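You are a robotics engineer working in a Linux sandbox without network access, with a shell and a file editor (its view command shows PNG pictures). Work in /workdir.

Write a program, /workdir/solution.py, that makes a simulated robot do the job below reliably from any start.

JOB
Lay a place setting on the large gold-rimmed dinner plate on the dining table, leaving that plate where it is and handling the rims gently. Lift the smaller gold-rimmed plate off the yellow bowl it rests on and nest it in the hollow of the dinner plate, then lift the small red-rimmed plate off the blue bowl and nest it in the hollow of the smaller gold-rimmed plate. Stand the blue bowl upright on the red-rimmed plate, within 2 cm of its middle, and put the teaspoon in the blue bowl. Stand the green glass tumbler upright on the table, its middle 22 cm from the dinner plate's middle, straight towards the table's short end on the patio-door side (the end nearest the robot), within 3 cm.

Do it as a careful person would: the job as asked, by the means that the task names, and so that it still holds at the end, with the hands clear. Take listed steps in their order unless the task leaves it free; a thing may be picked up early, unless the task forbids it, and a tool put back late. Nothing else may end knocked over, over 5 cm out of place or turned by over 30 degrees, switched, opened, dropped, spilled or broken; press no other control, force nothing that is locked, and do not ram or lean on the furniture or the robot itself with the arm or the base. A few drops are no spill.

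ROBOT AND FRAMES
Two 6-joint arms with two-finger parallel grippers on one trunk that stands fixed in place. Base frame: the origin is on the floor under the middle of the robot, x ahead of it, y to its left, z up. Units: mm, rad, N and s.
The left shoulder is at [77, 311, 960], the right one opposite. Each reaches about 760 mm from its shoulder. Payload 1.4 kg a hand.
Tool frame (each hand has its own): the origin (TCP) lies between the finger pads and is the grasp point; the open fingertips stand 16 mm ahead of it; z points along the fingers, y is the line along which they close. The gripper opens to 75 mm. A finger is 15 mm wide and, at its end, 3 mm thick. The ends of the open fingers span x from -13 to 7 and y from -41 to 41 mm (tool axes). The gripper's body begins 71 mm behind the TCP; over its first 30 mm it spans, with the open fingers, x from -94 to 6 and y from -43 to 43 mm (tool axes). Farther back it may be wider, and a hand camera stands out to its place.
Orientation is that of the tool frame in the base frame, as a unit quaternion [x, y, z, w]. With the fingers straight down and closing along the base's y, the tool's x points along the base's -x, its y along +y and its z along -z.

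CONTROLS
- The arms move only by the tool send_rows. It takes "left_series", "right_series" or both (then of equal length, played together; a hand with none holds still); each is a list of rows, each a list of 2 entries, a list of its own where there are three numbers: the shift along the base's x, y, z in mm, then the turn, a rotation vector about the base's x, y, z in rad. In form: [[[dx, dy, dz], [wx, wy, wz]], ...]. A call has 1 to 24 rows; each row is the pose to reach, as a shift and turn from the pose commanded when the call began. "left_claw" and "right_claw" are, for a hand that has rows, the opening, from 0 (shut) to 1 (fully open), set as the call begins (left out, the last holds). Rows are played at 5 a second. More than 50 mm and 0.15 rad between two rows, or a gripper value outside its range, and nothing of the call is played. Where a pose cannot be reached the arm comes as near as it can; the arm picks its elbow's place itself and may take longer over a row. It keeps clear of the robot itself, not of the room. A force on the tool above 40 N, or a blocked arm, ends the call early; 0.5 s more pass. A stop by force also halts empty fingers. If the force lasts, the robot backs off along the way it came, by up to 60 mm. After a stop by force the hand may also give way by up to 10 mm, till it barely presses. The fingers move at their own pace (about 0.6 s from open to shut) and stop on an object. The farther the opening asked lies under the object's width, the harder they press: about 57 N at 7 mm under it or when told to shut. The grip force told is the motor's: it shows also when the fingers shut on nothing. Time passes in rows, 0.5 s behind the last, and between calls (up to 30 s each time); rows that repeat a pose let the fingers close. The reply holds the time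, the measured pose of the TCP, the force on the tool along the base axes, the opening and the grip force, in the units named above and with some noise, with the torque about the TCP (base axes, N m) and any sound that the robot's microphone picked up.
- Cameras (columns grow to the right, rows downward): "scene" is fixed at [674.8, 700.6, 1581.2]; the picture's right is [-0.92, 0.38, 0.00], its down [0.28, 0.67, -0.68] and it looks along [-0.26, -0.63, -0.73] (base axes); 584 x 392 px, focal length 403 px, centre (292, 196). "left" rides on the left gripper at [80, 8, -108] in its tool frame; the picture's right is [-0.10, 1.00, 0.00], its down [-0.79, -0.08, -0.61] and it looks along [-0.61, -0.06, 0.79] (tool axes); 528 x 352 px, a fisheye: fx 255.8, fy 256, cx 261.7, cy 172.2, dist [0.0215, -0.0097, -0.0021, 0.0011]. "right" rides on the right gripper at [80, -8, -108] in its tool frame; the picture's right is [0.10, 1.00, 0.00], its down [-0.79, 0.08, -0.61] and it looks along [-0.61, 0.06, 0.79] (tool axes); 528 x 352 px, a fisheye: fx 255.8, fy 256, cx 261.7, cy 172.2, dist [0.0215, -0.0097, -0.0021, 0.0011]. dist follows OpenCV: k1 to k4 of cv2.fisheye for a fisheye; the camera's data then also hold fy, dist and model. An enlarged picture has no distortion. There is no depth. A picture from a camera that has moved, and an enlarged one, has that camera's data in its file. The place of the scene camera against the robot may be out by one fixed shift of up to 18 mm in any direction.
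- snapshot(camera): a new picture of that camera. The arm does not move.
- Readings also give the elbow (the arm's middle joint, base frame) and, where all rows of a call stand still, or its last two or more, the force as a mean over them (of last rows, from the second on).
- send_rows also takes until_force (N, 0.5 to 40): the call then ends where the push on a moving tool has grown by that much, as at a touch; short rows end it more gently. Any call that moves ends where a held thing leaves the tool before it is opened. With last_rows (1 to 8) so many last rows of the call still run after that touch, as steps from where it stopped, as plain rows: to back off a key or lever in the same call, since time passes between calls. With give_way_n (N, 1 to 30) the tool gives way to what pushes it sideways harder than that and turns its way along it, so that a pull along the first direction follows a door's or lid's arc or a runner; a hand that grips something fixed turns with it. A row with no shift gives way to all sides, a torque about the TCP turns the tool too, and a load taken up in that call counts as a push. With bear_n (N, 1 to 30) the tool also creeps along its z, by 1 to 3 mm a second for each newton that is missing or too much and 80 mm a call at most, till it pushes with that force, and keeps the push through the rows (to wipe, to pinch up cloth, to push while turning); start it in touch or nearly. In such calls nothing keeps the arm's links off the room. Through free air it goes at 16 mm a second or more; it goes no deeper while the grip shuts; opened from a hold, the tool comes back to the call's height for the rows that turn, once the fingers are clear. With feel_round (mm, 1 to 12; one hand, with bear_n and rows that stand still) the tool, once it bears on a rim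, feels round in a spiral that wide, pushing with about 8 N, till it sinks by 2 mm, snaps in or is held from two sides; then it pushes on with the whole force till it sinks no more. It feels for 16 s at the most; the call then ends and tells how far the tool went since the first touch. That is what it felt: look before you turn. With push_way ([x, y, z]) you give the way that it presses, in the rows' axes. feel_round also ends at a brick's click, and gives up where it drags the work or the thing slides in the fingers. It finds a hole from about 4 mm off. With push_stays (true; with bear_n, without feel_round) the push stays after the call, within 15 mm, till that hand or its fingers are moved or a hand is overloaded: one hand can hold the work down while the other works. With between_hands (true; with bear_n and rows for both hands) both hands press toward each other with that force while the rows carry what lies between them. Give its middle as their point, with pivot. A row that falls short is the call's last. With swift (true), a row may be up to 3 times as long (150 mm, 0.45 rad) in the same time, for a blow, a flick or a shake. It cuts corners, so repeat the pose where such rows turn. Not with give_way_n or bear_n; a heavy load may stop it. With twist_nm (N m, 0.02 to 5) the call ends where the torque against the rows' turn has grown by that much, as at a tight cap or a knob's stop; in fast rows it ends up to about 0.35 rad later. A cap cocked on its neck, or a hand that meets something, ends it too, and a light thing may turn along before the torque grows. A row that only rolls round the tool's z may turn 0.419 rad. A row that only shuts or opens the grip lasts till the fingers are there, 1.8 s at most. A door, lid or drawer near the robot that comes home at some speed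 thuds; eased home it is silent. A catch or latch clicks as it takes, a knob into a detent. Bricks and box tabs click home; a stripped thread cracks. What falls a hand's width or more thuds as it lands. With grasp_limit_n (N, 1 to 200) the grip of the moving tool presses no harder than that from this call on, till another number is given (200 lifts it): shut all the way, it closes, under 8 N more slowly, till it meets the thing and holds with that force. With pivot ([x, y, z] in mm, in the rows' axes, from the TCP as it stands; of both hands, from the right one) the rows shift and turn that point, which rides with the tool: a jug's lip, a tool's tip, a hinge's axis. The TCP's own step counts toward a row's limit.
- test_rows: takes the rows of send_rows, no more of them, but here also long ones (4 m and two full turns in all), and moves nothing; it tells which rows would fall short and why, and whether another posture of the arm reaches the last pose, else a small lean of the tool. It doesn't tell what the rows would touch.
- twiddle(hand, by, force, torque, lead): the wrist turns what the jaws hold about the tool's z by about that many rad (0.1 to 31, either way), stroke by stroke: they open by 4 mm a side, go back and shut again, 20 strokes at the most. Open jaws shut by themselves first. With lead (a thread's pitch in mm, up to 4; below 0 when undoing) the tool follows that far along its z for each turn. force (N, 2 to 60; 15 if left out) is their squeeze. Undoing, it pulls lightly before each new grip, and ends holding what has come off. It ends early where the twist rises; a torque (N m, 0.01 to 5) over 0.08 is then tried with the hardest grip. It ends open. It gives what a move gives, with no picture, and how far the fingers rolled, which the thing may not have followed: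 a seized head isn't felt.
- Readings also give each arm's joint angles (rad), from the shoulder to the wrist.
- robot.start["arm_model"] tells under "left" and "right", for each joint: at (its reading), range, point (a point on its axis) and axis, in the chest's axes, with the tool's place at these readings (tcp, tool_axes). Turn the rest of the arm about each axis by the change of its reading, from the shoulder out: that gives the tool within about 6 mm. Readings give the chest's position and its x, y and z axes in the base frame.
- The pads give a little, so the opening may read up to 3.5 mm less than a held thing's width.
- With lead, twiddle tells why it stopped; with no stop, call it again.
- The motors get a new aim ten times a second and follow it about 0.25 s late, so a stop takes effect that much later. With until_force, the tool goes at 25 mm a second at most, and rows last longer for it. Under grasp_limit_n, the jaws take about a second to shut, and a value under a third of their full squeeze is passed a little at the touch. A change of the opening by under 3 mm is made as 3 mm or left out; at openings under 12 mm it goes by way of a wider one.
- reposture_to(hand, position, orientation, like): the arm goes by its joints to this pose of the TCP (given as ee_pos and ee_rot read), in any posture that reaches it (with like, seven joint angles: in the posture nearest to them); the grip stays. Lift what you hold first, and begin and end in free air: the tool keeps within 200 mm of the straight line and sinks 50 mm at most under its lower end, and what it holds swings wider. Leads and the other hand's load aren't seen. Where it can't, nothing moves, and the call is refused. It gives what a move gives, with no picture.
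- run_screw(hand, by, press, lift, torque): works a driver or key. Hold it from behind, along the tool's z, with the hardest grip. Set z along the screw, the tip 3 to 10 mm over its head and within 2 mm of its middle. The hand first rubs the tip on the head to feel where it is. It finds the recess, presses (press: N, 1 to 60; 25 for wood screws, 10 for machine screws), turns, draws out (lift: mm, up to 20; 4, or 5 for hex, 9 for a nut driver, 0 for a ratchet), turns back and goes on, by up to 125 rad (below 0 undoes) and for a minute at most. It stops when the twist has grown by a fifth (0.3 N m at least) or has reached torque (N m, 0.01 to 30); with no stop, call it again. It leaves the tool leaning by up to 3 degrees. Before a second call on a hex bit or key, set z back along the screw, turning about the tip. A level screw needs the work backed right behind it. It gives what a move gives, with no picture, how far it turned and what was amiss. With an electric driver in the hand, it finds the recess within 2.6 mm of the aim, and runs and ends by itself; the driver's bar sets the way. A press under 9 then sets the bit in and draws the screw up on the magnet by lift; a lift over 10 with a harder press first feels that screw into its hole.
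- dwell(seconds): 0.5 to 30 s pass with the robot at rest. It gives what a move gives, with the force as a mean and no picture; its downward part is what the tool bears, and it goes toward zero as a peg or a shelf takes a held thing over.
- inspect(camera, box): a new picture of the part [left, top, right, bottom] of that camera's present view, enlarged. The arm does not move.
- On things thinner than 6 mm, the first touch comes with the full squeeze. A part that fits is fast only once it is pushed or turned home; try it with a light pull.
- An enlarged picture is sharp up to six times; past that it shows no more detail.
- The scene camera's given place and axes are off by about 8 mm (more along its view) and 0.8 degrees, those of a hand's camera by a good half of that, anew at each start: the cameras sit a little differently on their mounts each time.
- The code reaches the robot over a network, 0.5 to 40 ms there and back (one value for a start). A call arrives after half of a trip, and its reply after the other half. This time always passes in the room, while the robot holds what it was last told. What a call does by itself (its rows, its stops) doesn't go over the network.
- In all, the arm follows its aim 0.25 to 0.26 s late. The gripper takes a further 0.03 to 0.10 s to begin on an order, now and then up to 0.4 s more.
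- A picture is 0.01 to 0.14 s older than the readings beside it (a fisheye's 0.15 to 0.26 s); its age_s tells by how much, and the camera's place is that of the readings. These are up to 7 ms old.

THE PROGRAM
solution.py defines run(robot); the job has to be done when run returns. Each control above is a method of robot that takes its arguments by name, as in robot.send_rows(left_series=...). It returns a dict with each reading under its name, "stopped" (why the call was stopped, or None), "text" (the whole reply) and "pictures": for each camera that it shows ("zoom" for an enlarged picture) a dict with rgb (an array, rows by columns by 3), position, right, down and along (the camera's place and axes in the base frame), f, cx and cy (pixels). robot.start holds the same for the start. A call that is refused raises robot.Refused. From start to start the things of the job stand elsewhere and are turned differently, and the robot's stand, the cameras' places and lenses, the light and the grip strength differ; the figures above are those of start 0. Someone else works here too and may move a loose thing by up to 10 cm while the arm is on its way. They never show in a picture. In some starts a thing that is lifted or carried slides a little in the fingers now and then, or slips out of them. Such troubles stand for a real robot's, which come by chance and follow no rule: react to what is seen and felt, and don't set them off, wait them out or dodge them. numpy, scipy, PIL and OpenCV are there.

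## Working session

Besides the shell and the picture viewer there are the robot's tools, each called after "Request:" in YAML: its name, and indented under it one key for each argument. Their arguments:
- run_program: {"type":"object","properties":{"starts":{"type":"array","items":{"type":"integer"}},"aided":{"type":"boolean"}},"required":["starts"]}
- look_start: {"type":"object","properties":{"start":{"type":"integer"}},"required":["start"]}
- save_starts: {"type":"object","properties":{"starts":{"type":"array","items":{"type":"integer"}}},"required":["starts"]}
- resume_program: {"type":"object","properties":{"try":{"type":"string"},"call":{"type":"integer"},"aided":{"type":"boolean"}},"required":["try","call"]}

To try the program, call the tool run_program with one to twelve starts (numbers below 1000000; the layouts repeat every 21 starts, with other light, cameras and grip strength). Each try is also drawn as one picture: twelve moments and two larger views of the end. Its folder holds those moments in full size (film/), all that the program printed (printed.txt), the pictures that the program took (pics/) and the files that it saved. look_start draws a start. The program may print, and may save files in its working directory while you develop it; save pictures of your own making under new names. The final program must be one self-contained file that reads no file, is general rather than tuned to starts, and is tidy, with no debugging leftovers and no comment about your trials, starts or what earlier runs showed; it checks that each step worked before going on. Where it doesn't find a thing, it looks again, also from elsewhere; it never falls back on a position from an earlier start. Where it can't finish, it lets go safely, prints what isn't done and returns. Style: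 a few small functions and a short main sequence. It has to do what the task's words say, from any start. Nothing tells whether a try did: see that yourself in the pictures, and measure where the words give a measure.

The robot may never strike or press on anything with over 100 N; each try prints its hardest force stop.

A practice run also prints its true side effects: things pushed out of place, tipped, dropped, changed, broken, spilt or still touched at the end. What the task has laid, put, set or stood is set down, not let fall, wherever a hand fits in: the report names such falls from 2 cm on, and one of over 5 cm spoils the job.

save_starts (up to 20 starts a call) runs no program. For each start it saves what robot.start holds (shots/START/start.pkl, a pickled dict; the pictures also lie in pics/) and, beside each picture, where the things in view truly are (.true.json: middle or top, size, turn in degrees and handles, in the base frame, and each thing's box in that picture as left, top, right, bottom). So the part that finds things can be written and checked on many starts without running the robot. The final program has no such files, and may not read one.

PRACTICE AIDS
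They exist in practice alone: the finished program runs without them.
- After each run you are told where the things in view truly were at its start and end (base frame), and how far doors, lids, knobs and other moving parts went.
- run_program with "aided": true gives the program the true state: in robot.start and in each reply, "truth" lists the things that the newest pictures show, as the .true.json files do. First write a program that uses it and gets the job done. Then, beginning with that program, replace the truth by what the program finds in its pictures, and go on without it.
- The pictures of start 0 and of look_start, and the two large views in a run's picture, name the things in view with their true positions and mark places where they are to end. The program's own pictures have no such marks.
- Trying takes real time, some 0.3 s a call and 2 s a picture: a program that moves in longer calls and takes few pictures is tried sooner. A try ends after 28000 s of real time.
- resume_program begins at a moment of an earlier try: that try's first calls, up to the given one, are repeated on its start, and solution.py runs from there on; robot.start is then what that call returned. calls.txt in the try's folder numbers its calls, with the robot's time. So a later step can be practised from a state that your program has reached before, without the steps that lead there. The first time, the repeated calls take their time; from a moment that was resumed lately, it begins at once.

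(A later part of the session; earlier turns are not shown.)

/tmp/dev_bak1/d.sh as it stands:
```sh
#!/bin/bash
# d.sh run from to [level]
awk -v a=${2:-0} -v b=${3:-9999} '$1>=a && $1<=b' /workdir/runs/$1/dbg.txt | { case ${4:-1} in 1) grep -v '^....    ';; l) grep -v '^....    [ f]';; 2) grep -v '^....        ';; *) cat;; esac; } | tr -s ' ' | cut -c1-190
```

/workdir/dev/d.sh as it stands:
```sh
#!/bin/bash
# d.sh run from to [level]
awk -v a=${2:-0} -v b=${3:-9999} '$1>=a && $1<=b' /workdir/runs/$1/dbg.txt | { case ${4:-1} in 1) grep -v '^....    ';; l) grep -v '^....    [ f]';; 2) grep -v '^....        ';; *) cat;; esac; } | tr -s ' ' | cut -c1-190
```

```bash
cd /workdir; cat dev/p5_task.py dev/dbg.py
```

```text
# ---------------------------------------------------------------- planning

# start and rest: the thing's poses where it is taken and let go. grip: the tool's pose in the thing's axes.
Plan = namedtuple("Plan", "cost hand start grip rest height", defaults=[None] * 5)


def hold(tip, rot):
    """The pose of the tool that has its fingertips at this point."""
    return Pose(tip - rot @ TIP, rot)


def pitched(pose, pitch, about):
    """The tool's pose turned about a point till the fingers point so many degrees below level."""
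    return pose.turned_about(about, unit(np.cross(UP, pose.axis)) * np.radians(pitch + 90 - tilt_of(pose.axis)))


def all_round(pose, step=10):
    return [pose @ Pose(rot=turn(np.radians(heading) * UP)) for heading in range(0, 360, step)]


def rim_grips(dish, slope, depth, inset=1):
    """Grips that pinch a wall of this slope."""
    tip = np.array([inset - dish.radius, 0, dish.height - 2]) + (depth - 1) * attitude(0, slope)[:, 2]
    return [(hold(tip, attitude(0, slope, roll)) @ Pose([4, 0, 0]), 0) for roll in (-90, 90)]


def grips_for(table, thing):
    """Grips for a thing, each with a cost."""
    if thing is GLASS:
        return [(Pose([0, 0, 58], attitude(0, pitch)), abs(pitch - 70) / 5) for pitch in range(40, 101, 10)]
    if thing is SPOON:
        return [(hold([14, 0, 7 * abs(np.cos(np.radians(pitch)))], attitude(heading, pitch)), (pitch - 90) ** 2 / 80)
                for heading in (0, 180) for pitch in range(50, 121, 10)]
    if thing is BOWL:
        return rim_grips(BOWL, 72, 20, inset=4)
    if table.raised(thing):
        return rim_grips(thing, RIM_SLOPE, 26 if thing is DESSERT else 15)
    under = [Pose([17 - thing.radius, 0, 3], attitude(0, pitch, roll)) for pitch in (22, 27, 32) for roll in (-90, 90)]
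    return [(hold(p.pos + STEPS[thing].opening / 2 * np.abs(p.rot[:, 1]), p.rot), tilt_of(p.axis) - 112) for p in under]


def headroom(table, plate, tool):
    """How far the fingers, opened for a plate, stay above the table and the larger plates."""
    points = tool([(x, side * (STEPS[plate].opening / 2 + thick), z) for side in (-1, 1)
                   for z, thick, back in FINGER_CUTS for x in (4, back)])
    ground = np.full(len(points), TABLE)
    for larger in PLATES[:PLATES.index(plate)]:
        out = np.linalg.norm((points - table.where[larger].pos)[:, :2], axis=1) / larger.radius
        ground = np.maximum(ground, table.where[larger].pos[2] + np.interp(out, [0.6, 1, 1.3], [FLOOR, larger.height, -FLOOR]))
    return np.min(points[:, 2] - ground)


def skimming(table, plate, tool, gap):
    """The tool's pose, raised if need be to leave a gap under the fingers."""
    return tool.moved(max(0, gap - headroom(table, plate, tool)) * UP)


def run_in(table, thing, grasp):
    """The pose from which the hand takes a last look, and the one from which it slides onto the thing."""
    if thing in PLATES and table.raised(thing):
        return grasp.backed(45).moved(65 * UP), grasp.backed(38)
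    if thing in PLATES:
        return grasp.backed(45).moved(65 * UP), skimming(table, thing, grasp.moved(-28 * grasp.heading), 10)
    ahead = {BOWL: 38, SPOON: 22, GLASS: 65}[thing]
    return grasp.backed(ahead + 25), grasp.backed(ahead)


def rests_for(thing, place):
    """Poses, each with a cost, in which the thing may be let go at a place."""
    stances = [(Pose(), 0)]
    if thing is BOWL:  # at arm's length it touches down on the near edge of its foot
        stances = [(Pose([lean / 2, 0, 0.6 * lean], turn(np.radians([0, -lean, 0]))), lean ** 2 / 3) for lean in (0, 8, 16)]
    if thing is SPOON:  # head first, the handle over the rim
        heads = [Pose([out, 0.3 * roll, max(up, abs(roll) / 8)], Rotation.from_euler("xy", [roll, slope], True).as_matrix())
                 for roll in (0, -20, 20, -40, 40) for slope, out, up in ((39, 21, 0), (30, 25, 12), (20, 32, 26))]
        stances = [(head @ Pose([-60, 0, 0]), head.pos[2] ** 2 / 4) for head in heads]
    return [(pose @ stance, cost) for stance, cost in stances for pose in all_round(Pose(place))]


def landing(thing, rest, grip):
    """The tool's pose as the thing touches down. A plate lands far side first, which keeps the hand off the table."""
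    tool = rest @ grip
    return pitched(tool, 25, rest.pos + 0.6 * thing.radius * tool.heading) if thing in PLATES else tool


def at_height(pose, height):
    return Pose([*pose.pos[:2], height], pose.rot)


def aloft(thing, pose, grip, height):
    """The tool's pose with the thing held at a height over a pose. A plate leans back into the fingers."""
    tool = at_height(pose, height) @ grip
    return pitched(tool, CARRY_PITCH, tool(TIP)).moved(-8 * UP) if thing in PLATES else tool


def carry_cost(table, hand, thing, grip, start, rest, height):
    """The risk of carrying a thing at a height from above one pose to above another."""
    if thing is SPOON:
        outline = np.linspace([-60, 0, 0], [60, 0, 0], 5)
    else:
        outline = np.vstack([circle(thing.radius, 0.8 * thing.height, 16), circle(0.7 * thing.radius, 0, 12)])
    way = [aloft(thing, start.towards(rest, part), grip, height) for part in np.linspace(0, 1, 9)]
    balls = np.vstack([np.c_[(tool @ grip.inverse())(outline), np.zeros(len(outline))] for tool in way])
    leverage = max(np.cos(hand.joints_for(tool)[4]) for tool in way) * (thing is DESSERT)
    return crowding(table.gaps(balls, [thing])) + max(table.risk(hand, tool, 5, [thing]) for tool in way) + 40 * leverage ** 4


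def plan_carry(table, hand, thing, place, holds):
    """The best of the holds (cost, pose of the thing, grip), with a rest at the place and a low, safe way there."""
    near, pairs, rests = [thing] if thing is GLASS else [thing, *PLATES], [], {}
    for cost, start, grip in holds:
        if grip not in rests:
            rests[grip] = [(extra + table.risk(hand, landing(thing, rest, grip), STEPS[thing].opening, near), rest)
                           for rest, extra in rests_for(thing, place)]
        pairs += [(cost + more + 3 * np.linalg.norm(start.step_to(rest)[1]), start, grip, rest)
                  for more, rest in rests[grip] if more < BARRED]
    best = Plan(BARRED)
    for cost, start, grip, rest in sorted(pairs, key=lambda pair: pair[0])[:40]:
        for rise in (30, 50, 70, 90, 110):
            if cost + rise / 10 < best.cost:
                height = max(start.pos[2], rest.pos[2]) + rise
                more = rise / 10 + carry_cost(table, hand, thing, grip, start, rest, height)
                best = min(best, Plan(cost + more, hand, start, grip, rest, height), key=lambda plan: plan.cost)
    return best


def plan_move(table, thing, place):
    """Chooses the hand, the grip and the way to take a thing from where it is to a place."""
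    pose, plans = table.where[thing], []
    near = [thing, {DESSERT: YELLOW, SIDE: BOWL}.get(thing)] if table.raised(thing) else [thing, *PLATES]
    starts = [pose] if thing is SPOON else all_round(pose)
    for hand in table.hands:
        holds, crossing = [], max(0, -hand.outward * pose.pos[1]) / 30
        for (grip, cost), start in itertools.product(grips_for(table, thing), starts):
            poses = start @ grip, *run_in(table, thing, start @ grip)
            if thing in PLATES:
                cost += np.interp(headroom(table, thing, poses[0]), [-3.1, -3, 0], [BARRED, 40, 0])
            holds.append((cost + crossing + max(table.risk(hand, p, STEPS[thing].opening, near) for p in poses), start, grip))
        plans.append(plan_carry(table, hand, thing, place, [h for h in holds if h[0] < BARRED]))
    best = min(plans, key=lambda plan: plan.cost)
    if best.cost >= BARRED:
        raise Setback(f"there is no room to move the {thing.name}")
    return best


# ---------------------------------------------------------------- taking and setting down

def tr(table, tag, thing, hand):  # DBG
    key = {DESSERT: 'dessert', SIDE: 'side', BOWL: 'blue', SPOON: 'spoon', GLASS: 'tumbler'}[thing]  # DBG
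    t = [np.int64([*t['centre'], t['tilt'], t['yaw']]) for t in table.robot.snapshot(camera='scene')['truth'] if key in t['name']] if 'truth' in table.robot.start else ''  # DBG
    dbg(tag, key, *t, 'tip', hand.pose(TIP), 'pitch', tilt_of(hand.pose.axis) - 90, 'w', hand.width, 'F', hand.force)  # DBG


def place_for(table, thing):
    step = STEPS[thing]
    return table.where[step.base].pos + step.offset


def approach(table, thing):
    """Brings an open hand right before the thing, starting anew if the thing is moved meanwhile; gives the plan."""
    for _ in range(4):
        table.look_over()
        table.nearby(STEPS[thing].base)
        table.locate(thing)
        if thing is SPOON:
            table.empty_bowl = table.look_into_bowl()
        plan = plan_move(table, thing, place_for(table, thing))
        hand, (viewpoint, before) = plan.hand, run_in(table, thing, plan.start @ plan.grip)
        dbg('PLAN', thing.name, hand.side, plan.cost, [(round(np.degrees(np.arctan2(q.axis[1], q.axis[0]))), round(tilt_of(q.axis) - 90)) for q in (plan.start @ plan.grip, plan.rest @ plan.grip)], plan.height)
        for extra in (0, 30, 60):
            table.travel(hand, viewpoint.moved(extra * UP))
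            seen = table.sight(hand, thing)
            if seen:
                break
        if seen or stays(table, thing, hidden=False):
            hand.go(before, within=2, opening=STEPS[thing].opening)
            if stays(table, thing, hidden=True):
                return plan
            hand.glide(viewpoint)
        table.park(hand)
    raise Setback(f"the {thing.name} is not where it was seen")


def stays(table, thing, hidden):
    """Whether the scene camera sees a thing still where it was; hidden is the answer if it does not see it at all."""
    last, now = table.where[thing], table.nearby(thing)
    return apart(now.pos, last.pos) < 8 if now else hidden


def take(table, thing, plan):
    hand, grasp = plan.hand, plan.start @ plan.grip
    if thing is SPOON:
        hand.go(grasp.moved(9 * UP), within=2, pace=6)
        hand.sink(35)
        hand.glide(hand.pose.moved(-5 * UP), pace=2, opening=0, grasp_limit_n=GENTLE)
    elif thing in PLATES and not table.raised(thing):
        for back in (22, 0):
            hand.glide(skimming(table, thing, grasp.moved(-back * grasp.heading), 0), pace=4)
    else:
        hand.glide(grasp, pace=6)
        if np.linalg.norm(hand.pose.pos - grasp.pos) > 8:
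            raise Setback(f"the fingers did not get round the {thing.name}")
    tr(table, 'at', thing, hand)  # DBG
    for squeeze in (GENTLE, STEPS[thing].squeeze):
        hand.grip(0, grasp_limit_n=squeeze)
    tr(table, 'shut', thing, hand)  # DBG
    check_hold(hand, thing)
    if thing in PLATES and hand.width > 7.5:
        raise Setback(f"the fingers hold more than the {thing.name}")


def check_hold(hand, thing):
    if not hand.holding:
        raise Setback(f"the {thing.name} is not in the fingers")


def as_held(table, thing, plan):
    """The plan with the grip as it has become, seen by the scene camera where that is possible."""
    check_hold(plan.hand, thing)
    expected = plan.hand.pose @ plan.grip.inverse()
    seen = thing.ring and table.spot(thing, expected, 45)
    if not seen:
        return plan
    seen = Pose(seen.pos, turn_between(expected.axis, seen.axis) @ expected.rot)
    dbg('held', expected, seen, 'tip', seen.inverse()(plan.hand.pose(TIP)) + [thing.radius, 0, -thing.height])
    return plan._replace(grip=seen.inverse() @ plan.hand.pose)


def carry(table, thing, plan):
    """Lifts the gripped thing and brings it over its place, following that if it is moved; gives the last plan."""
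    hand, base = plan.hand, STEPS[thing].base
    hand.go(aloft(thing, plan.start, plan.grip, plan.height), within=8, pace=12)
    tr(table, 'lift', thing, hand)  # DBG
    for _ in range(3):
        plan = as_held(table, thing, plan)
        if aloft(thing, plan.start, plan.grip, plan.height).pos[2] > hand.pose.pos[2] + 12:
            hand.go(aloft(thing, plan.start, plan.grip, plan.height), within=8, pace=12)
        hand.go(aloft(thing, plan.rest, plan.grip, plan.height), within=35 if thing in PLATES else 6)
        tr(table, 'over', thing, hand)  # DBG
        if stays(table, base, hidden=True):
            return plan
        holds = [(0, at_height(plan.rest, plan.height - 30), plan.grip)]
        plan = plan_carry(table, hand, thing, place_for(table, thing), holds)
        if plan.cost >= BARRED:
            break
    raise Setback(f"the {base.name} has been moved")


def lower(table, thing, plan):
    """Brings the thing down till it hovers just over its rest; gives the plan as it then stands."""
    plan = as_held(table, thing, plan)
    if thing is SPOON:
        table.sight(plan.hand, BOWL)
    plan.hand.go(landing(thing, plan.rest, plan.grip).moved((16 if thing in PLATES else 24) * UP), pace=12)
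    tr(table, 'low', thing, plan.hand)  # DBG
    return as_held(table, thing, plan)


def lay_plate(table, plate, plan):
    """Lands the plate's far side, lowers the near side on the opened finger, and draws the finger out."""
    hand = plan.hand
    hand.land(landing(plate, plan.rest, plan.grip))
    tr(table, 'touch', plate, hand)  # DBG
    hand.grip(13)
    ahead = hand.pose.heading
    flat = pitched(plan.rest @ plan.grip, 29, plan.rest.pos - plate.radius * ahead + (plate.height - 2) * UP)
    hand.glide(flat.moved(2 * UP), pace=3)
    tr(table, 'flat', plate, hand)  # DBG
    hand.glide(hand.pose.moved(-34 * ahead + 10 * UP), pace=4)
    tr(table, 'out', plate, hand)  # DBG
    hand.glide(hand.pose.moved(-10 * ahead + 60 * UP))


def set_down(table, thing, plan):
    """Lowers the bowl, the spoon or the tumbler onto its rest and lets go."""
    hand = plan.hand
    if thing is GLASS:
        hand.sink(60)
    else:
        hand.land(plan.rest @ plan.grip)
    tr(table, 'touch', thing, hand)  # DBG
    hand.grip(STEPS[thing].opening)
    hand.glide(hand.pose.moved(75 * UP) if thing is SPOON else hand.pose.backed(75), pace=8)
    tr(table, 'out', thing, hand)  # DBG


def let_go(table):
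    """Sets down whatever a hand still holds, right where it is, and takes the hands away."""
    for hand in 3 * table.hands:
        with suppress(Setback):
            if hand.holding:
                hand.sink(hand.pose.pos[2] - TABLE + STICKING)
            if hand.shut:
                hand.grip(min(hand.width + 20, FULL_OPENING))
            if hand.pose.pos[2] < TABLE + 160:
                hand.glide(hand.pose.backed(40), pace=8)
                hand.glide(hand.pose.moved(60 * UP))
            table.park(hand)


# ---------------------------------------------------------------- the job

def in_place(table, thing, within):
    """Looks whether a thing is where the job wants it."""
    if thing is SPOON:
        return table.empty_bowl is not None and changed_area(table.empty_bowl, table.look_into_bowl()) > 350
    pose = table.locate(thing)
    table.nearby(STEPS[thing].base)
    place = place_for(table, thing)
    dbg('RESULT', thing.name, pose.pos - place, tilt_of(pose.axis))
    return apart(pose.pos, place) < within and abs(pose.pos[2] - place[2]) < 8 and tilt_of(pose.axis) < 4


def put_in_place(table, thing):
    """Moves a thing to its place, anew if it falls on the way or ends up askew; tells whether it got there."""
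    for within in (16, 18, 20, 24, 28):
        in_the_air = False
        try:
            plan = approach(table, thing)
            take(table, thing, plan)
            in_the_air = True
            plan = lower(table, thing, carry(table, thing, plan))
            in_the_air = False
            (lay_plate if thing in PLATES else set_down)(table, thing, plan)
            table.where[thing] = plan.rest if thing is not SPOON else table.where[thing]
            table.park(plan.hand)
        except Setback as setback:
            print(f"Setback with the {thing.name}: {setback}")
            dbg('SETBACK', setback)
            let_go(table)
        if in_the_air and thing is not SPOON:
            del table.where[thing]
        elif in_place(table, thing, within):
            return True
    return False


def run(robot):
    table, done = Table(robot), [DINNER]
    try:
        table.survey()
        for thing, step in STEPS.items():
            if step.base in done and put_in_place(table, thing):
                done.append(thing)
        done = [thing for thing in done if thing in PLATES or in_place(table, thing, 18) or put_in_place(table, thing)]
    except (Setback, robot.Refused) as setback:
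        print(f"Giving up: {setback}")
        let_go(table)
    undone = [thing.name for thing in STEPS if thing not in done]
    print(f"Not in place: {', '.join(undone)}." if undone else "The place is laid.")
np.set_printoptions(precision=1, suppress=True, linewidth=200)
_lines = []
def dbg(*a, level=1):
    def f(x):
        if isinstance(x, Pose): return '%s/%s' % (x.pos, np.degrees(np.arcsin(np.clip(x.axis[:2], -1, 1))))
        if isinstance(x, (float, np.floating)): return '%.2f' % x
        return str(x)
    _lines.append('%3d %s%s' % (len(_log), '    ' * (level - 1), ' '.join(map(f, a))))
_log = []
_run = run
def run(robot):
    import pickle
    log = _log; log.append(('start', {}, robot.start))
    class Proxy:
        start, Refused = robot.start, robot.Refused
        def __getattr__(self, name):
            def call(**kw):
                r = getattr(robot, name)(**kw); log.append((name, kw, r))
                extra = [l for l in r['text'].split('\n') if name == 'send_rows' and not l.startswith(('clock', 'left_', 'right_', 'chest', 'left joints', 'right joints', 'stops so far'))]
                if extra or r['stopped']: dbg('!!', r['stopped'], extra)
                return r
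            return call
    try:
        _run(Proxy())
    finally:
        pickle.dump(log, open('log.pkl', 'wb')); open('dbg.txt', 'w').write('\n'.join(_lines) + '\n')
```

```bash
cd /workdir; ls runs | tail -14; bash dev/d.sh 020_start97 0 90 l; cat runs/020_start97/printed.txt; ls runs/020_start97
```

```text
019_start92
019_start93
020_start100
020_start101
020_start102
020_start103
020_start105
020_start106
020_start107
020_start95
020_start96
020_start97
020_start98
020_start99
 9 platter [520. 750. 770.]/[0. 0.]
 15 mount left [2.7 2.9 8.5] 0.97
 16 learn left miss [ 6.6 25.8 2.1] [-0. 0.1] seen 0.78 sd [1.3 0.8 1.3] chi 0.72
 17 learn left miss [16. -0.5 0.6] [0.1 0.1] seen 0.84 sd [1.1 1. 1.3] chi 1.57
 19 mount left [2.7 3. 8.5] 0.98
 20 learn left miss [-0.5 0.1 -1.3] [-0.4 0.3] seen 1.00 sd [0.9 0.8 0.8] chi 0.97
 21 learn left miss [-1.4 -0.1 0.4] [-0. 0.1] seen 0.93 sd [0.9 0.8 1. ] chi 0.39
 25 mount right [ 1.2 -2.7 7.4] 0.94
 26 learn right miss [14. 11.5 -0.3] [-0.2 0.7] seen 0.87 sd [1.2 0.8 1.2] chi 0.61
 27 learn right miss [-3. -0.7 -0.9] [-0.2 0. ] seen 0.76 sd [1.5 1.8 1.6] chi 0.30
 29 mount right [ 1.1 -2.8 7.6] 0.97
 31 learn right miss [-3.2 -2.1 -4.2] [-0.4 0.4] seen 0.90 sd [1. 1. 1.1] chi 0.76
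 40 PLAN smaller gold-rimmed plate left 20.13 [(30, 18), (0, 18)] 900.86
 44 learn left miss [-0.1 -0.9 0.8] [-0. -0.3] seen 0.91 sd [1. 0.7 0.8] chi 0.36
 48 at dessert tip [479.5 297. 859.7] pitch 17.83 w 20.50 F [-3.1 0.3 2.8]
 50 shut dessert tip [481.4 296.4 860.9] pitch 17.53 w 2.90 F [-3.9 1.5 2.9]
 52 lift dessert tip [477.4 299.6 896.9] pitch 10.28 w 2.90 F [ 3.2 -2.1 -9.1]
 53 held [544.5 334.3 900.1]/[-6.2 -4.7] [541.1 335.7 894.8]/[-7.8 -3.7] tip [27.9 0.8 -3.5]
 54 !! stopped in row 7 (left hand): the held thing left the tool; the commanded pose is now the measured one ['stopped in row 7 (left hand): the held thing left the tool; the commanded pose
 54 SETBACK stopped in row 7 (left hand): the held thing left the tool; the commanded pose is now the measured one
 78 PLAN smaller gold-rimmed plate left 24.21 [(14, 34), (-10, 22)] 856.34
 81 learn left miss [-0. 0.3 -1.5] [0.1 0. ] seen 0.78 sd [1.9 1. 1.4] chi 0.11
 85 at dessert tip [566.6 148.9 816.1] pitch 33.53 w 19.80 F [-6.3 3.7 2.7]
 87 shut dessert tip [569.9 150.7 821.1] pitch 32.68 w 2.40 F [-1.2 -0.4 1.9]
 90 !! stopped in row 2 (left hand): the held thing left the tool; the commanded pose is now the measured one ['stopped in row 2 (left hand): the held thing left the tool; the commanded pose
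 90 SETBACK stopped in row 2 (left hand): the held thing left the tool; the commanded pose is now the measured one
Setback with the smaller gold-rimmed plate: stopped in row 7 (left hand): the held thing left the tool; the commanded pose is now the measured one
Setback with the smaller gold-rimmed plate: stopped in row 2 (left hand): the held thing left the tool; the commanded pose is now the measured one
The place is laid.
calls.txt
dbg.txt
film
film.png
log.pkl
pics
printed.txt
solution.py
```

View /workdir/runs/020_start97/film.png

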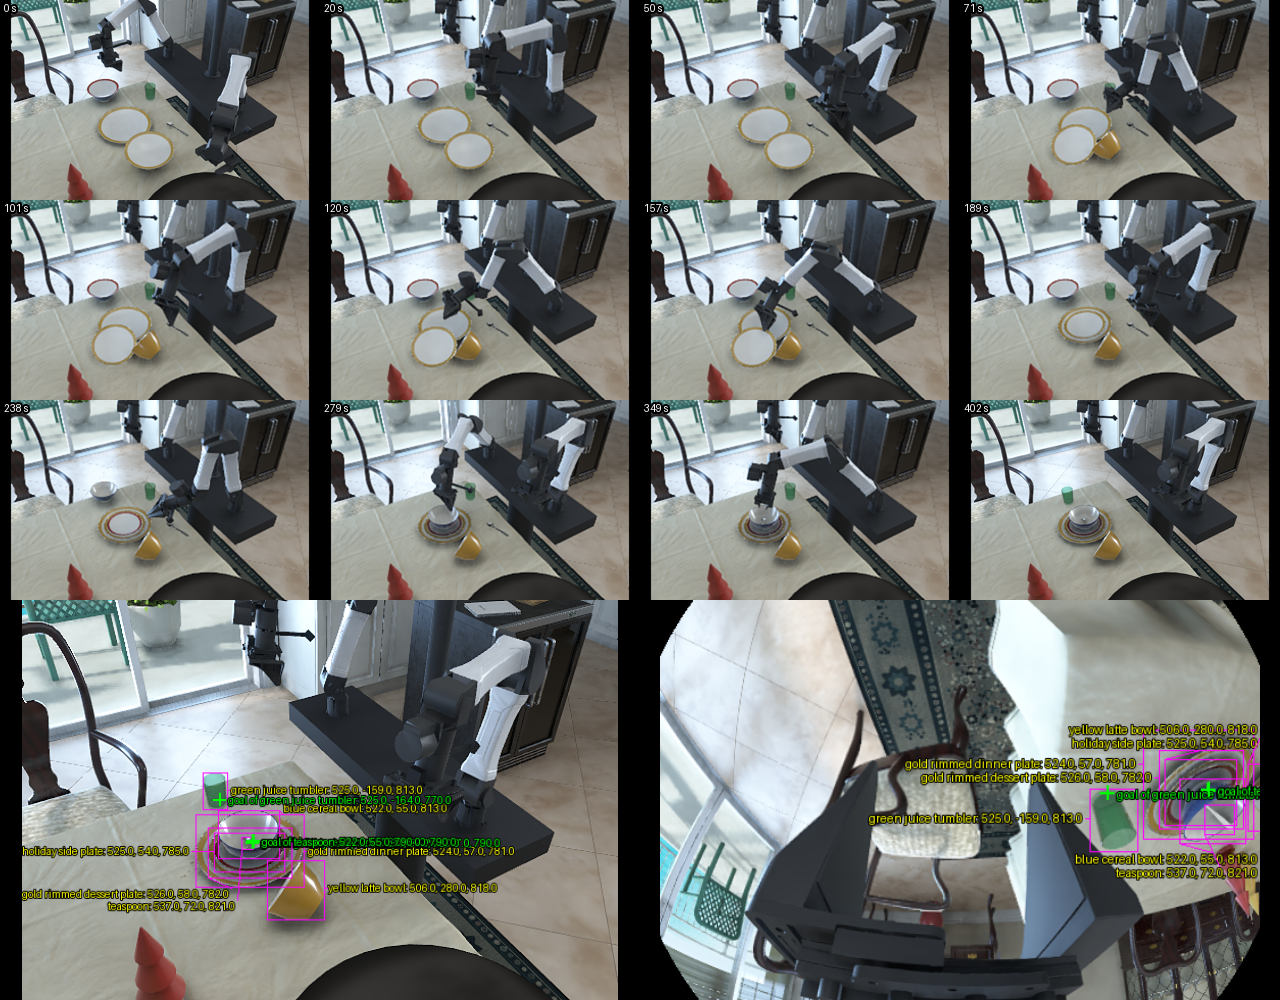

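```bash
cd /workdir; cat dev/show.py; sed -n 44,60p runs/020_start97/calls.txt | cut -c1-300; bash dev/d.sh 020_start97 90 140 l
```

```text
import sys,pickle,cv2,numpy as np
log=pickle.load(open(f'runs/{sys.argv[1]}/log.pkl','rb')); ims=[]
for a in sys.argv[2:]:
    i=int(a)
    while not log[i][2]['pictures']: i-=1
    v=list(log[i][2]['pictures'].values())[0]['rgb'][:,:,::-1]
    k=min(528/v.shape[1],352/v.shape[0]); v=cv2.resize(v,None,fx=k,fy=k,interpolation=cv2.INTER_AREA)
    im=np.zeros((352,528,3),np.uint8); im[:v.shape[0],:v.shape[1]]=v; cv2.putText(im,str(i),(5,25),0,.8,(0,0,255),2); ims.append(im)
n=3 if len(ims)!=4 and len(ims)>2 else min(2,len(ims))
while len(ims)%n: ims.append(ims[0]*0)
cv2.imwrite('dev/a.png',np.vstack([np.hstack(ims[j:j+n]) for j in range(0,len(ims),n)]))
44 59.7 s send_rows
45 60.7 s send_rows
46 60.7 s inspect
47 62.9 s send_rows
48 64.8 s send_rows
49 66.1 s send_rows
50 67.6 s send_rows
51 69.0 s send_rows
52 69.0 s inspect
53 71.3 s send_rows
54 72.6 s send_rows
55 74.3 s send_rows
56 75.9 s send_rows
57 78.2 s send_rows
58 82.5 s send_rows
59 86.6 s send_rows
60 90.8 s send_rows
 90 !! stopped in row 2 (left hand): the held thing left the tool; the commanded pose is now the measured one ['stopped in row 2 (left hand): the held thing left the tool; the commanded pose
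 90 SETBACK stopped in row 2 (left hand): the held thing left the tool; the commanded pose is now the measured one
112 PLAN smaller gold-rimmed plate left 24.40 [(26, 34), (-10, 22)] 854.20
116 learn left miss [ 0.4 -0.1 -1.1] [-0.1 -0.1] seen 0.79 sd [1.9 0.8 1.4] chi 0.10
120 at dessert tip [574.6 146.6 813.8] pitch 33.62 w 20.50 F [-3.7 1.4 2.4]
122 shut dessert tip [577.3 145.3 816.1] pitch 33.00 w 2.60 F [-4.9 2.3 2.2]
125 lift dessert tip [575.5 148.1 872.5] pitch 10.25 w 2.60 F [-0.6 1. -6.7]
126 held [646.5 185.3 876.4]/[-14.6 2.9] [649. 189.6 868. ]/[-10.5 3.4] tip [16.9 -3.6 -1.2]
127 over dessert tip [457.9 84.8 857.4] pitch 11.39 w 2.60 F [ 3.5 -1.8 -9.8]
129 held [541.8 75.5 851.9]/[-6.9 -0.3] [543.9 77. 851.8]/[-6.8 -0.4] tip [15.1 -5.4 -0.9]
131 low dessert tip [458.8 77.5 821.1] pitch 25.56 w 2.60 F [ 2.2 -2.4 -6.3]
132 held [540.6 68.3 794.4]/[ 7.4 -1.5] [539.4 65.6 794.8]/[ 7.5 -1.4] tip [15.9 -2.6 -1.4]
134 touch dessert tip [459.9 79.9 804.3] pitch 25.54 w 2.60 F [-2. 2.8 1.5]
136 flat dessert tip [458.7 78. 790.7] pitch 28.35 w 12.50 F [-1.7 1.3 1.9]
137 out dessert tip [427.2 84.9 799.6] pitch 28.38 w 12.80 F [ 2.2 -0.7 -3. ]
```

```bash
cd /workdir; python3 - <<'E'
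import pickle,numpy as np
np.set_printoptions(precision=2,suppress=True,linewidth=200)
log=pickle.load(open('runs/020_start97/log.pkl','rb'))
for i in (50,51,53,54,86,87,88,89,90):
    n,kw,r=log[i]
    print(i,n,r['clock'],r['left_ee_pos'],r['left_gripper_width'],r['left_grip_force'],r['left_wrist_force'],r['left_wrist_torque'],r['stopped'])
    if i in(53,88,89): 
        print({k:v for k,v in kw.items() if k!='left_series'}); print(np.array(kw['left_series']).reshape(-1,6))
print(log[53][2]['text'])
E
```

```text
50 send_rows 67.6 [446.7, 274.4, 881.6] 2.9 51.8 [2.5, -0.3, -6.8] [-0.23, 0.4, -0.07] None
51 send_rows 69.0 [450.1, 277.8, 900.0] 2.9 51.7 [3.2, -2.1, -9.1] [-0.07, 0.42, 0.02] None
53 send_rows 71.3 [447.9, 166.1, 921.4] 0.0 39.9 [1.1, 0.5, -1.2] [0.0, -0.02, -0.01] stopped in row 7 (left hand): the held thing left the tool; the commanded pose is now the measured one
{}
[[  -1.2   -12.3    -1.55    0.01    0.01   -0.03]
 [  -1.87  -24.86   -1.05    0.01    0.01   -0.06]
 [  -2.73  -39.92   -1.05    0.01    0.01   -0.09]
 [  -3.89  -57.96   -2.4     0.02    0.02   -0.13]
 [  -5.03  -79.19   -5.34    0.02    0.03   -0.19]
 [  -5.59 -103.4    -4.58    0.02    0.03   -0.25]
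 [  -6.93 -127.22   -3.41    0.03    0.03   -0.3 ]
 [  -8.23 -150.25   -2.22    0.03    0.03   -0.36]
 [  -9.4  -171.2    -1.09    0.03    0.03   -0.41]
 [ -10.41 -189.25   -0.09    0.04    0.02   -0.45]
 [ -11.23 -204.21    0.76    0.04    0.02   -0.48]
 [ -11.92 -216.64    1.49    0.04    0.02   -0.51]
 [ -12.52 -227.62    2.14    0.04    0.02   -0.54]]
54 send_rows 72.6 [448.2, 164.6, 920.2] 20.0 0.0 [-1.8, 2.2, 1.2] [-0.01, -0.04, 0.03] None
86 send_rows 114.0 [543.6, 133.8, 829.8] 2.4 51.6 [-1.2, -0.4, 1.9] [-0.01, 0.01, 0.03] None
87 send_rows 116.5 [530.1, 133.0, 853.9] 4.0 51.8 [1.0, 0.2, -0.7] [-0.09, 0.43, -0.08] None
88 send_rows 117.9 [534.7, 135.1, 872.4] 4.4 52.0 [-1.1, 0.1, -5.2] [-0.08, 0.37, -0.12] None
{}
[[ 2.28 -1.28  8.26 -0.01 -0.02  0.  ]
 [ 5.96 -1.73 20.9  -0.03 -0.05  0.01]
 [ 7.67 -0.61 29.12 -0.05 -0.08  0.02]
 [ 8.73  0.11 34.15 -0.05 -0.1   0.03]]
89 send_rows 119.1 [542.1, 129.1, 905.5] 0.0 40.1 [-1.5, 1.7, -2.6] [-0.03, 0.05, -0.08] stopped in row 2 (left hand): the held thing left the tool; the commanded pose is now the measured one
{}
[[ 0.   -1.87  2.5  -0.   -0.01 -0.  ]
 [ 0.37 -3.99  6.66 -0.01 -0.02 -0.  ]]
90 send_rows 120.5 [541.9, 128.4, 905.1] 20.0 0.0 [-1.0, 0.6, -2.9] [-0.02, 0.01, 0.0] None
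clock: 71.3
left_ee_pos: [447.9, 166.1, 921.4]
left_ee_rot: [0.466, 0.591, 0.533, 0.386]
left_wrist_force: [1.1, 0.5, -1.2]
left_wrist_torque: [0.0, -0.02, -0.01]
left_gripper_width: 0.0
left_grip_force: 39.9
left_joint angles: [0.744, 0.518, 0.0, 2.436, -1.133, 2.576, -1.4]
left_elbow: [171.2, 197.9, 1188.9]
right_ee_pos: [234.3, -367.8, 997.7]
right_ee_rot: [0.138, 0.986, -0.015, 0.096]
right_wrist_force: [0.1, 0.9, -0.3]
right_wrist_torque: [-0.05, 0.01, 0.02]
right_gripper_width: 75.0
right_grip_force: 0.0
right_joint angles: [-0.361, -0.333, 0.0, 2.016, 1.265, 1.559, -0.082]
right_elbow: [-1.8, -276.1, 1209.1]
left joints allow a turn about the tool's z of: [0.524, -3.491]
chest position: [-0.3, 0.1, 960.0]
chest axes: [[1.0, 0.0, 0.0], [0.0, 1.0, 0.0], [0.0, 0.0, 1.0]]
stopped in row 7 (left hand): the held thing left the tool; the commanded pose is now the measured one
```

```bash
cd /workdir; cat runs/020_start105/printed.txt; bash dev/d.sh 020_start105 135 330 1; echo; bash dev/d.sh 020_start102 130 260 2 | grep -v "blue bowl\|yellow\|tumbler" | head -60
```

```text
Setback with the teaspoon: stopped in row 2 (left hand): the force on the tool passed its limit at 40 N (the readings are from after the stop); the commanded pose is now the measured one
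Setback with the teaspoon: stopped in row 4 (left hand): the force on the tool passed its limit at 40 N (the readings are from after the stop); the commanded pose is now the measured one
Giving up: the green tumbler is nowhere to be seen
Not in place: green tumbler.
136 out blue tip [543.5 5.9 887. ] pitch 73.53 w 35.60 F [ 2.6 1.1 -1.4]
141 RESULT blue bowl [-0.5 0.4 -0.9] 0.11
149 PLAN teaspoon left 85.18 [(-21, 50), (-45, 59)] 898.43
161 !! stopped in row 2 (left hand): the force on the tool passed its limit at 40 N (the readings are from after the stop); the commanded pose is now the measured one ['stopped in row 2 (lef
161 SETBACK stopped in row 2 (left hand): the force on the tool passed its limit at 40 N (the readings are from after the stop); the commanded pose is now the measured one
178 PLAN teaspoon left 85.01 [(-21, 50), (-45, 59)] 898.43
189 !! stopped in row 4 (left hand): the force on the tool passed its limit at 40 N (the readings are from after the stop); the commanded pose is now the measured one ['stopped in row 4 (lef
189 SETBACK stopped in row 4 (left hand): the force on the tool passed its limit at 40 N (the readings are from after the stop); the commanded pose is now the measured one
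206 PLAN teaspoon left 84.96 [(-21, 50), (-45, 59)] 898.35
218 at spoon tip [383.1 111.4 773.2] pitch 48.52 w 7.90 F [-4.9 3.5 7.2]
220 shut spoon tip [384.2 111.6 773.7] pitch 48.23 w 7.90 F [-1.6 -0.5 4.1]
221 lift spoon tip [380.1 114.5 899.4] pitch 50.42 w 7.90 F [-1.9 1.1 -2.5]
222 over spoon tip [618.9 6. 892.8] pitch 59.46 w 7.90 F [-14.2 5.2 -3. ]
225 low spoon tip [617.6 7.2 844.6] pitch 59.83 w 7.90 F [ 4.2 -2.3 0.7]
229 touch spoon tip [620.7 7.6 823.8] pitch 59.03 w 7.90 F [ 5. -2.4 1.2]
231 out spoon tip [621. 7. 898.8] pitch 58.39 w 27.70 F [-5.2 1.7 -0.9]
241 PLAN green tumbler right 5.00 [(30, 60), (30, 60)] 799.98
248 at tumbler tip [ 328.8 -140.8 812.8] pitch 60.30 w 74.50 F [-1.7 -0.3 1.4]
250 shut tumbler tip [ 328.9 -143.5 809.2] pitch 60.92 w 52.90 F [-4.2 -0.5 1.3]
251 lift tumbler tip [ 326.8 -144.3 840.4] pitch 61.30 w 52.90 F [-0.9 -0.6 -5.1]
252 over tumbler tip [ 634.9 -192.2 844.9] pitch 60.24 w 52.90 F [-12.8 -1.6 -2.6]
255 low tumbler tip [ 634.5 -194.5 836. ] pitch 60.47 w 52.90 F [ 7.5 1.2 -1.1]
263 touch tumbler tip [ 639.5 -193. 809.5] pitch 59.19 w 52.60 F [-2.8 -0.6 5.1]
265 out tumbler tip [ 609.1 -215.4 866.7] pitch 59.96 w 74.50 F [10.1 1.3 -0.1]

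132 at blue tip [ 469.6 -299.3 811.9] pitch 72.34 w 35.90 F [-1.6 0.1 1.9]
134 shut blue tip [ 471. -299.5 811.7] pitch 71.78 w 6.90 F [-1.4 -1.3 1.4]
136 lift blue tip [ 468.5 -298.3 874.7] pitch 72.59 w 6.90 F [ 5.1 0. -2.9]
137 held [ 528.5 -283.6 830.6]/[0.5 0.6] [ 526.8 -282.2 828.3]/[-0.1 -0.2] tip [ 11.8 -5.1 -16.9]
138 over blue tip [460.9 -27.4 877.9] pitch 73.04 w 6.90 F [-5.8 -7.6 -4.2]
139 find red-rimmed plate [522. -15.2 777.9]/[0. 0.] 0.68
140 held [518.8 -11. 831. ]/[ 0.5 -1. ] [518.4 -13.6 832.8]/[ 0.3 -0. ] tip [ 12.7 -3.5 -18.7]
141 low blue tip [464.1 -28.9 852.4] pitch 73.06 w 6.90 F [ 0.7 1. -0.5]
142 held [521.6 -15. 807.2]/[0.3 0.1] [520. -12.9 806.6]/[0.3 0.1] tip [ 14. -5.9 -17.9]
144 touch blue tip [466.1 -30.1 829.6] pitch 72.62 w 5.50 F [ 0.1 -0.6 2.4]
146 out blue tip [443.3 -35.4 896.4] pitch 73.12 w 35.40 F [ 0.5 -0.4 -2.4]
152 find red-rimmed plate [522.1 -15. 777.1]/[-0. 0.3] 0.57
157 find teaspoon [300. 261.7 770. ]/[0. 0.] 0.75
158 find teaspoon [300.2 263.4 770. ]/[0. 0.] 0.74
160 PLAN teaspoon left 16.94 [(-77, 80), (0, 61)] 913.57
165 find teaspoon [363.6 283.9 770. ]/[0. 0.] 0.54
167 find teaspoon [363.2 285.4 770. ]/[0. 0.] 0.64
167 learn left miss [-63. -22. 0.] [ 0. -0.] seen 0.64 sd [ 28.8 47.6 115.3] chi 141.58
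169 find teaspoon [364.4 286.5 770. ]/[0. 0.] 0.70
169 learn left miss [-64.2 -23.1 0. ] [-0. -0.] seen 0.70 sd [21.8 35.2 96.3] chi 20.03
174 find teaspoon [368.2 287.9 770. ]/[0. 0.] 0.59
175 find teaspoon [368.3 288.2 770. ]/[0. 0.] 0.60
176 find teaspoon [362.9 286.7 770. ]/[0. 0.] 0.64
185 find teaspoon [361.9 286.4 770. ]/[0. 0.] 0.77
187 PLAN teaspoon left 20.42 [(-71, 80), (-30, 61)] 913.46
192 find teaspoon [309.1 264.6 770. ]/[0. 0.] 0.66
192 learn left miss [53.8 22.1 0. ] [ 0. -0.] seen 0.66 sd [ 41.4 26.1 109.9] chi 114.45
194 find teaspoon [307.1 266.2 770. ]/[0. 0.] 0.69
194 learn left miss [55.8 20.5 0. ] [ 0. -0.] seen 0.69 sd [ 34.7 21.8 102.5] chi 17.28
196 find teaspoon [362.9 286.7 770. ]/[0. 0.] 0.68
204 at spoon tip [360.1 270.8 759.8] pitch 79.32 w 8.10 F [-0.9 2.8 8. ]
206 shut spoon tip [360.9 269.9 760.5] pitch 79.15 w 7.60 F [0.8 3.8 2.8]
207 lift spoon tip [366.1 273.4 913.1] pitch 80.32 w 7.60 F [-0.6 0.7 -4. ]
209 over spoon tip [535. -26.9 905.1] pitch 60.93 w 7.60 F [ 1.9 -0.1 0.2]
211 learn left miss [-2. -8.5 6.1] [-1. -0.3] seen 0.65 sd [1.1 0.9 1. ] chi 0.94
212 low spoon tip [534. -25. 838.6] pitch 61.55 w 7.60 F [-1.4 -0.9 0.6]
214 touch spoon tip [535.4 -27.1 816.6] pitch 60.86 w 7.60 F [ 1.8 -2. 2.5]
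216 out spoon tip [535.3 -26.4 887.7] pitch 60.93 w 27.60 F [ 2.9 -1.7 -0.7]
225 find dinner plate [522.4 -14.5 770.1]/[-0. 0.] 0.88
230 learn right miss [-0.1 -3.4 -0.5] [0. 0.] seen 0.71 sd [28.4 60.7 77.4] chi 0.67
238 find dinner plate [522.3 -15.2 771.1]/[-0. 0.1] 0.42
239 find dinner plate [522.3 -15.1 771.1]/[-0.1 0.1] 0.47
240 find dinner plate [522.3 -15.3 771.2]/[-0.1 0.2] 0.42
256 find dinner plate [522.4 -14.4 770. ]/[-0. -0.] 0.88
258 find red-rimmed plate [522.1 -15.4 777.7]/[-0.1 0.3] 0.57
```

View /workdir/runs/020_start105/film.png

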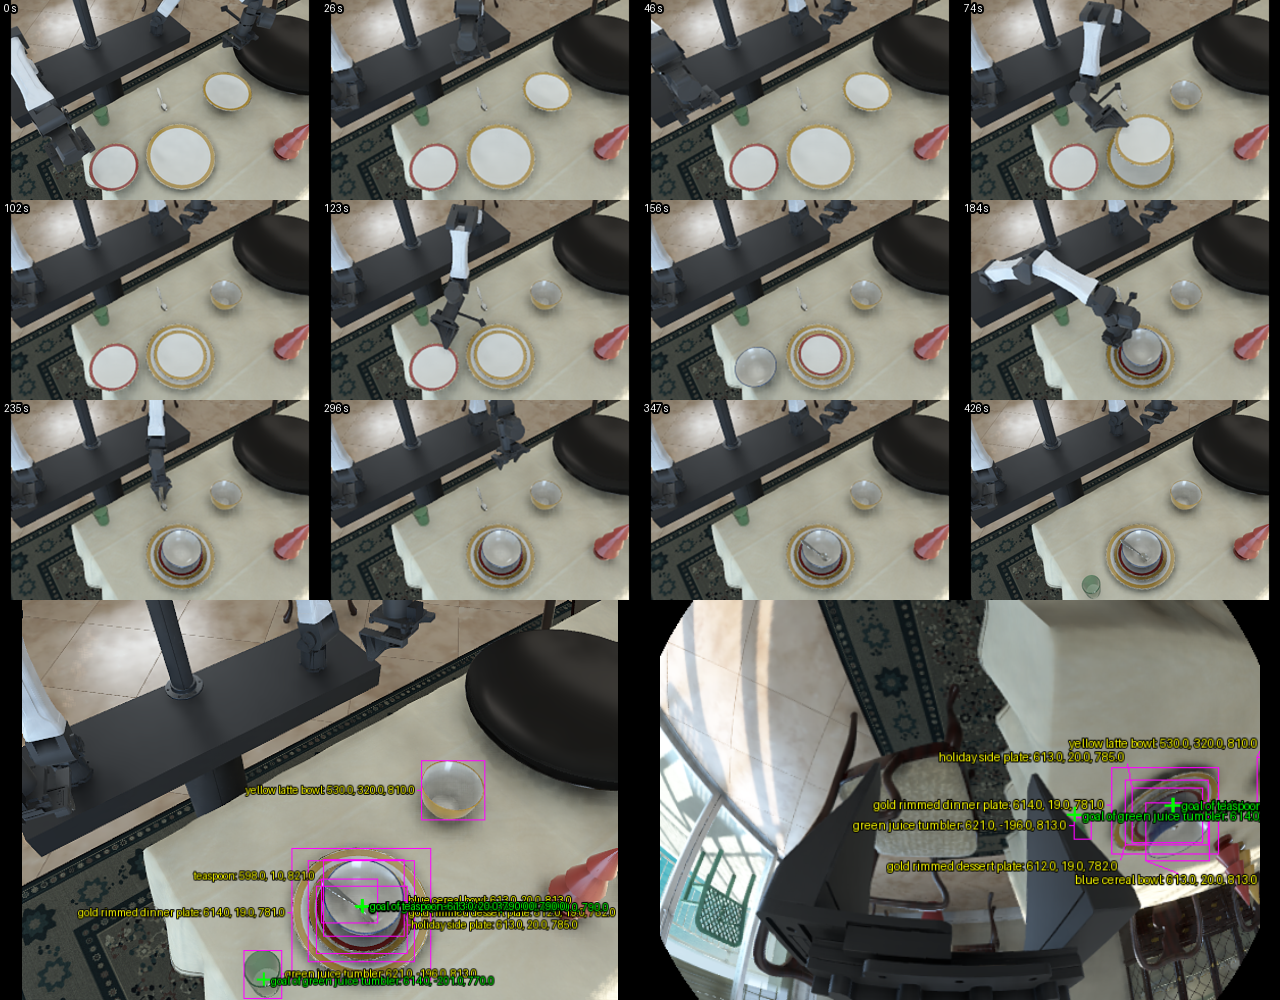

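```bash
cd /workdir; bash dev/d.sh 020_start105 149 162 3;  bash dev/d.sh 020_start105 265 300 2; python3 - <<'E'
import pickle,numpy as np
np.set_printoptions(precision=2,suppress=True,linewidth=200)
log=pickle.load(open('runs/020_start105/log.pkl','rb'))
for i in range(154,163):
    n,kw,r=log[i]
    print(i,n,r['clock'],r['left_ee_pos'],r['left_gripper_width'],r['left_grip_force'],r['left_wrist_force'],r['left_wrist_torque'],r['left_joint angles'],{k:v for k,v in kw.items() if k!='left_series'}, np.array(kw.get('left_series',[[0]*6])).reshape(-1,6)[-1])
E
python3 dev/show.py 020_start105 153 268 269 270
```

```text
149 PLAN teaspoon left 85.18 [(-21, 50), (-45, 59)] 898.43
152 find teaspoon [367.2 119.2 770. ]/[0. 0.] 0.84
152 learn left miss [ 1.5 -0.7 -0. ] [-0. -0.] seen 0.84 sd [58.5 26.1 35.3] chi 0.02
152 errors [22. 4. -0.7] [ 0.3 0.4 0. 2.7 -0.1 -0.6]
153 go [0.3 0.3 0.8] [-0. -0.1 -0.1] [-4. 1.7 1.2] 28.10
154 find teaspoon [368.7 118.6 770. ]/[0. 0.] 0.73
155 go [-0.1 -0.1 0.8] [ 0. -0.1 -0.1] [-0.4 -1.8 0.2] 28.10
156 go [ 0.9 -0.2 1.3] [-0.2 -0.2 0.1] [ 1.8 -1.3 1.1] 28.10
157 go [ 1.6 -0.9 -1.1] [-0.1 -0.1 0.1] [-3.4 0.4 6.7] 28.10
158 go [ 1.5 -1.1 -5.6] [-0.1 0. 0.1] [-7.5 2.8 13.3] 28.10
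159 go [ 1.6 -1. -9.9] [ 0.1 0.1 -0.1] [-9.7 4. 20.7] 28.10
160 go [ 1.5 -0.9 -14.3] [-0. 0.5 -0. ] [-14.7 9. 26.3] 27.70
161 !! stopped in row 2 (left hand): the force on the tool passed its limit at 40 N (the readings are from after the stop); the commanded pose is now the measured one ['stopped in row 2 (lef
161 SETBACK stopped in row 2 (left hand): the force on the tool passed its limit at 40 N (the readings are from after the stop); the commanded pose is now the measured one
162 go [ 0.2 -0.3 -4.3] [ 0.5 0.5 -0.1] [-5.9 2.3 12.4] 24.80
265 out tumbler tip [ 609.1 -215.4 866.7] pitch 59.96 w 74.50 F [10.1 1.3 -0.1]
268 find green tumbler [ 617.2 -186.7 770.3]/[ 0. -0.] 0.29
269 find green tumbler [ 617.5 -186.7 770.3]/[ 0. -0.] 0.31
270 find green tumbler [ 617.2 -186.5 770.6]/[ 0. -0.] 0.29
271 find green tumbler [ 633. -194.2 770.2]/[-0. -0.] 0.95
272 find green tumbler [ 617.2 -187.5 770.4]/[-0. -0.] 0.30
273 find green tumbler [ 617.5 -186.4 770.3]/[ 0. -0.] 0.35
274 find green tumbler [ 617.2 -187.8 770.5]/[ 0. -0.] 0.25
275 find green tumbler [ 286.4 -267.6 770.2]/[-0. 0.] 0.14
276 find green tumbler [561. -32. 770.]/[0. 0.] 0.00
277 find green tumbler [226.9 39.7 770.1]/[0. 0.] 0.06
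278 find green tumbler [ 617.2 -185.9 770.1]/[-0. 0.] 0.36
279 find green tumbler [ 617.3 -187.5 770.4]/[-0. -0.] 0.29
280 find green tumbler [ 303.6 -481.3 770.4]/[-0. 0.] 0.20
281 find green tumbler [673. 499. 770.]/[0. 0.] 0.00
282 find green tumbler [237.6 326.6 770. ]/[-0. -0.] 0.07
284 find green tumbler [201.1 36.5 770.2]/[ 0. -0.] 0.12
286 find green tumbler [214.6 -45.7 769.9]/[ 0. -0.] 0.05
288 find green tumbler [ 598.4 -168.2 769.7]/[0. 0.] 0.25
290 find green tumbler [185.6 48.4 770. ]/[ 0. -0.] 0.10
293 find green tumbler [ 629.2 -195.3 769.8]/[-0. -0.] 0.68
295 find green tumbler [ 633.3 -194.4 767.9]/[0. 0.] 1.00
297 find green tumbler [ 295.9 -278.9 769.2]/[-0. 0.] 0.28
299 find green tumbler [ 630.7 -219.1 769.9]/[ 0. -0.] 0.19
154 send_rows 228.1 [357.9, 105.7, 803.4] 28.1 0.1 [-0.4, -1.8, 0.2] [0.03, 0.02, 0.07] [0.632, 0.237, 0.0, 2.534, -0.365, 1.735, 0.192] {} [13.33 -4.93 -7.9   0.   -0.    0.  ]
155 send_rows 229.1 [357.1, 105.8, 797.0] 28.1 0.1 [1.8, -1.3, 1.1] [0.03, 0.08, 0.0] [0.634, 0.262, 0.0, 2.539, -0.391, 1.737, 0.194] {} [-4.53  3.52 -9.5   0.01  0.01  0.  ]
156 send_rows 230.0 [356.4, 106.6, 794.5] 28.1 0.4 [-3.4, 0.4, 6.7] [0.11, 0.12, 0.05] [0.632, 0.271, 0.0, 2.548, -0.412, 1.737, 0.194] {} [-0.34  0.23 -5.2   0.    0.    0.  ]
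157 send_rows 230.9 [356.5, 106.8, 794.0] 28.1 0.1 [-7.5, 2.8, 13.3] [0.22, 0.09, 0.17] [0.632, 0.272, 0.0, 2.548, -0.414, 1.737, 0.192] {} [ 1.66 -0.62 -3.87 -0.   -0.    0.01]
158 send_rows 231.9 [356.4, 106.7, 793.3] 28.1 0.2 [-9.7, 4.0, 20.7] [0.42, 0.15, 0.14] [0.632, 0.274, 0.0, 2.552, -0.422, 1.737, 0.195] {} [-0.81 -0.53 -5.29 -0.01  0.    0.  ]
159 send_rows 232.8 [356.4, 106.6, 792.8] 27.7 0.1 [-14.7, 9.0, 26.3] [0.16, 0.36, 0.03] [0.635, 0.278, 0.0, 2.559, -0.438, 1.742, 0.192] {} [ 0.33  0.09 -4.81  0.   -0.   -0.  ]
160 send_rows 233.6 [356.7, 106.2, 794.6] 24.8 0.6 [-1.5, -0.5, 1.3] [0.09, 0.05, 0.04] [0.635, 0.271, 0.0, 2.557, -0.429, 1.744, 0.192] {'grasp_limit_n': 20, 'left_claw': 0.0} [-2.84  1.88  8.45  0.   -0.01  0.  ]
161 send_rows 234.5 [356.5, 106.6, 794.0] 24.8 0.1 [-5.9, 2.3, 12.4] [0.21, 0.17, 0.09] [0.635, 0.272, 0.0, 2.571, -0.457, 1.742, 0.192] {} [-2.65  2.4  -9.39  0.    0.01 -0.  ]
162 send_rows 235.5 [356.8, 106.5, 793.5] 24.5 0.0 [-10.7, 6.5, 20.0] [-0.03, 0.4, -0.09] [0.635, 0.276, 0.0, 2.571, -0.463, 1.744, 0.185] {} [ 4.66 -4.19 -1.27 -0.   -0.01 -0.  ]
```

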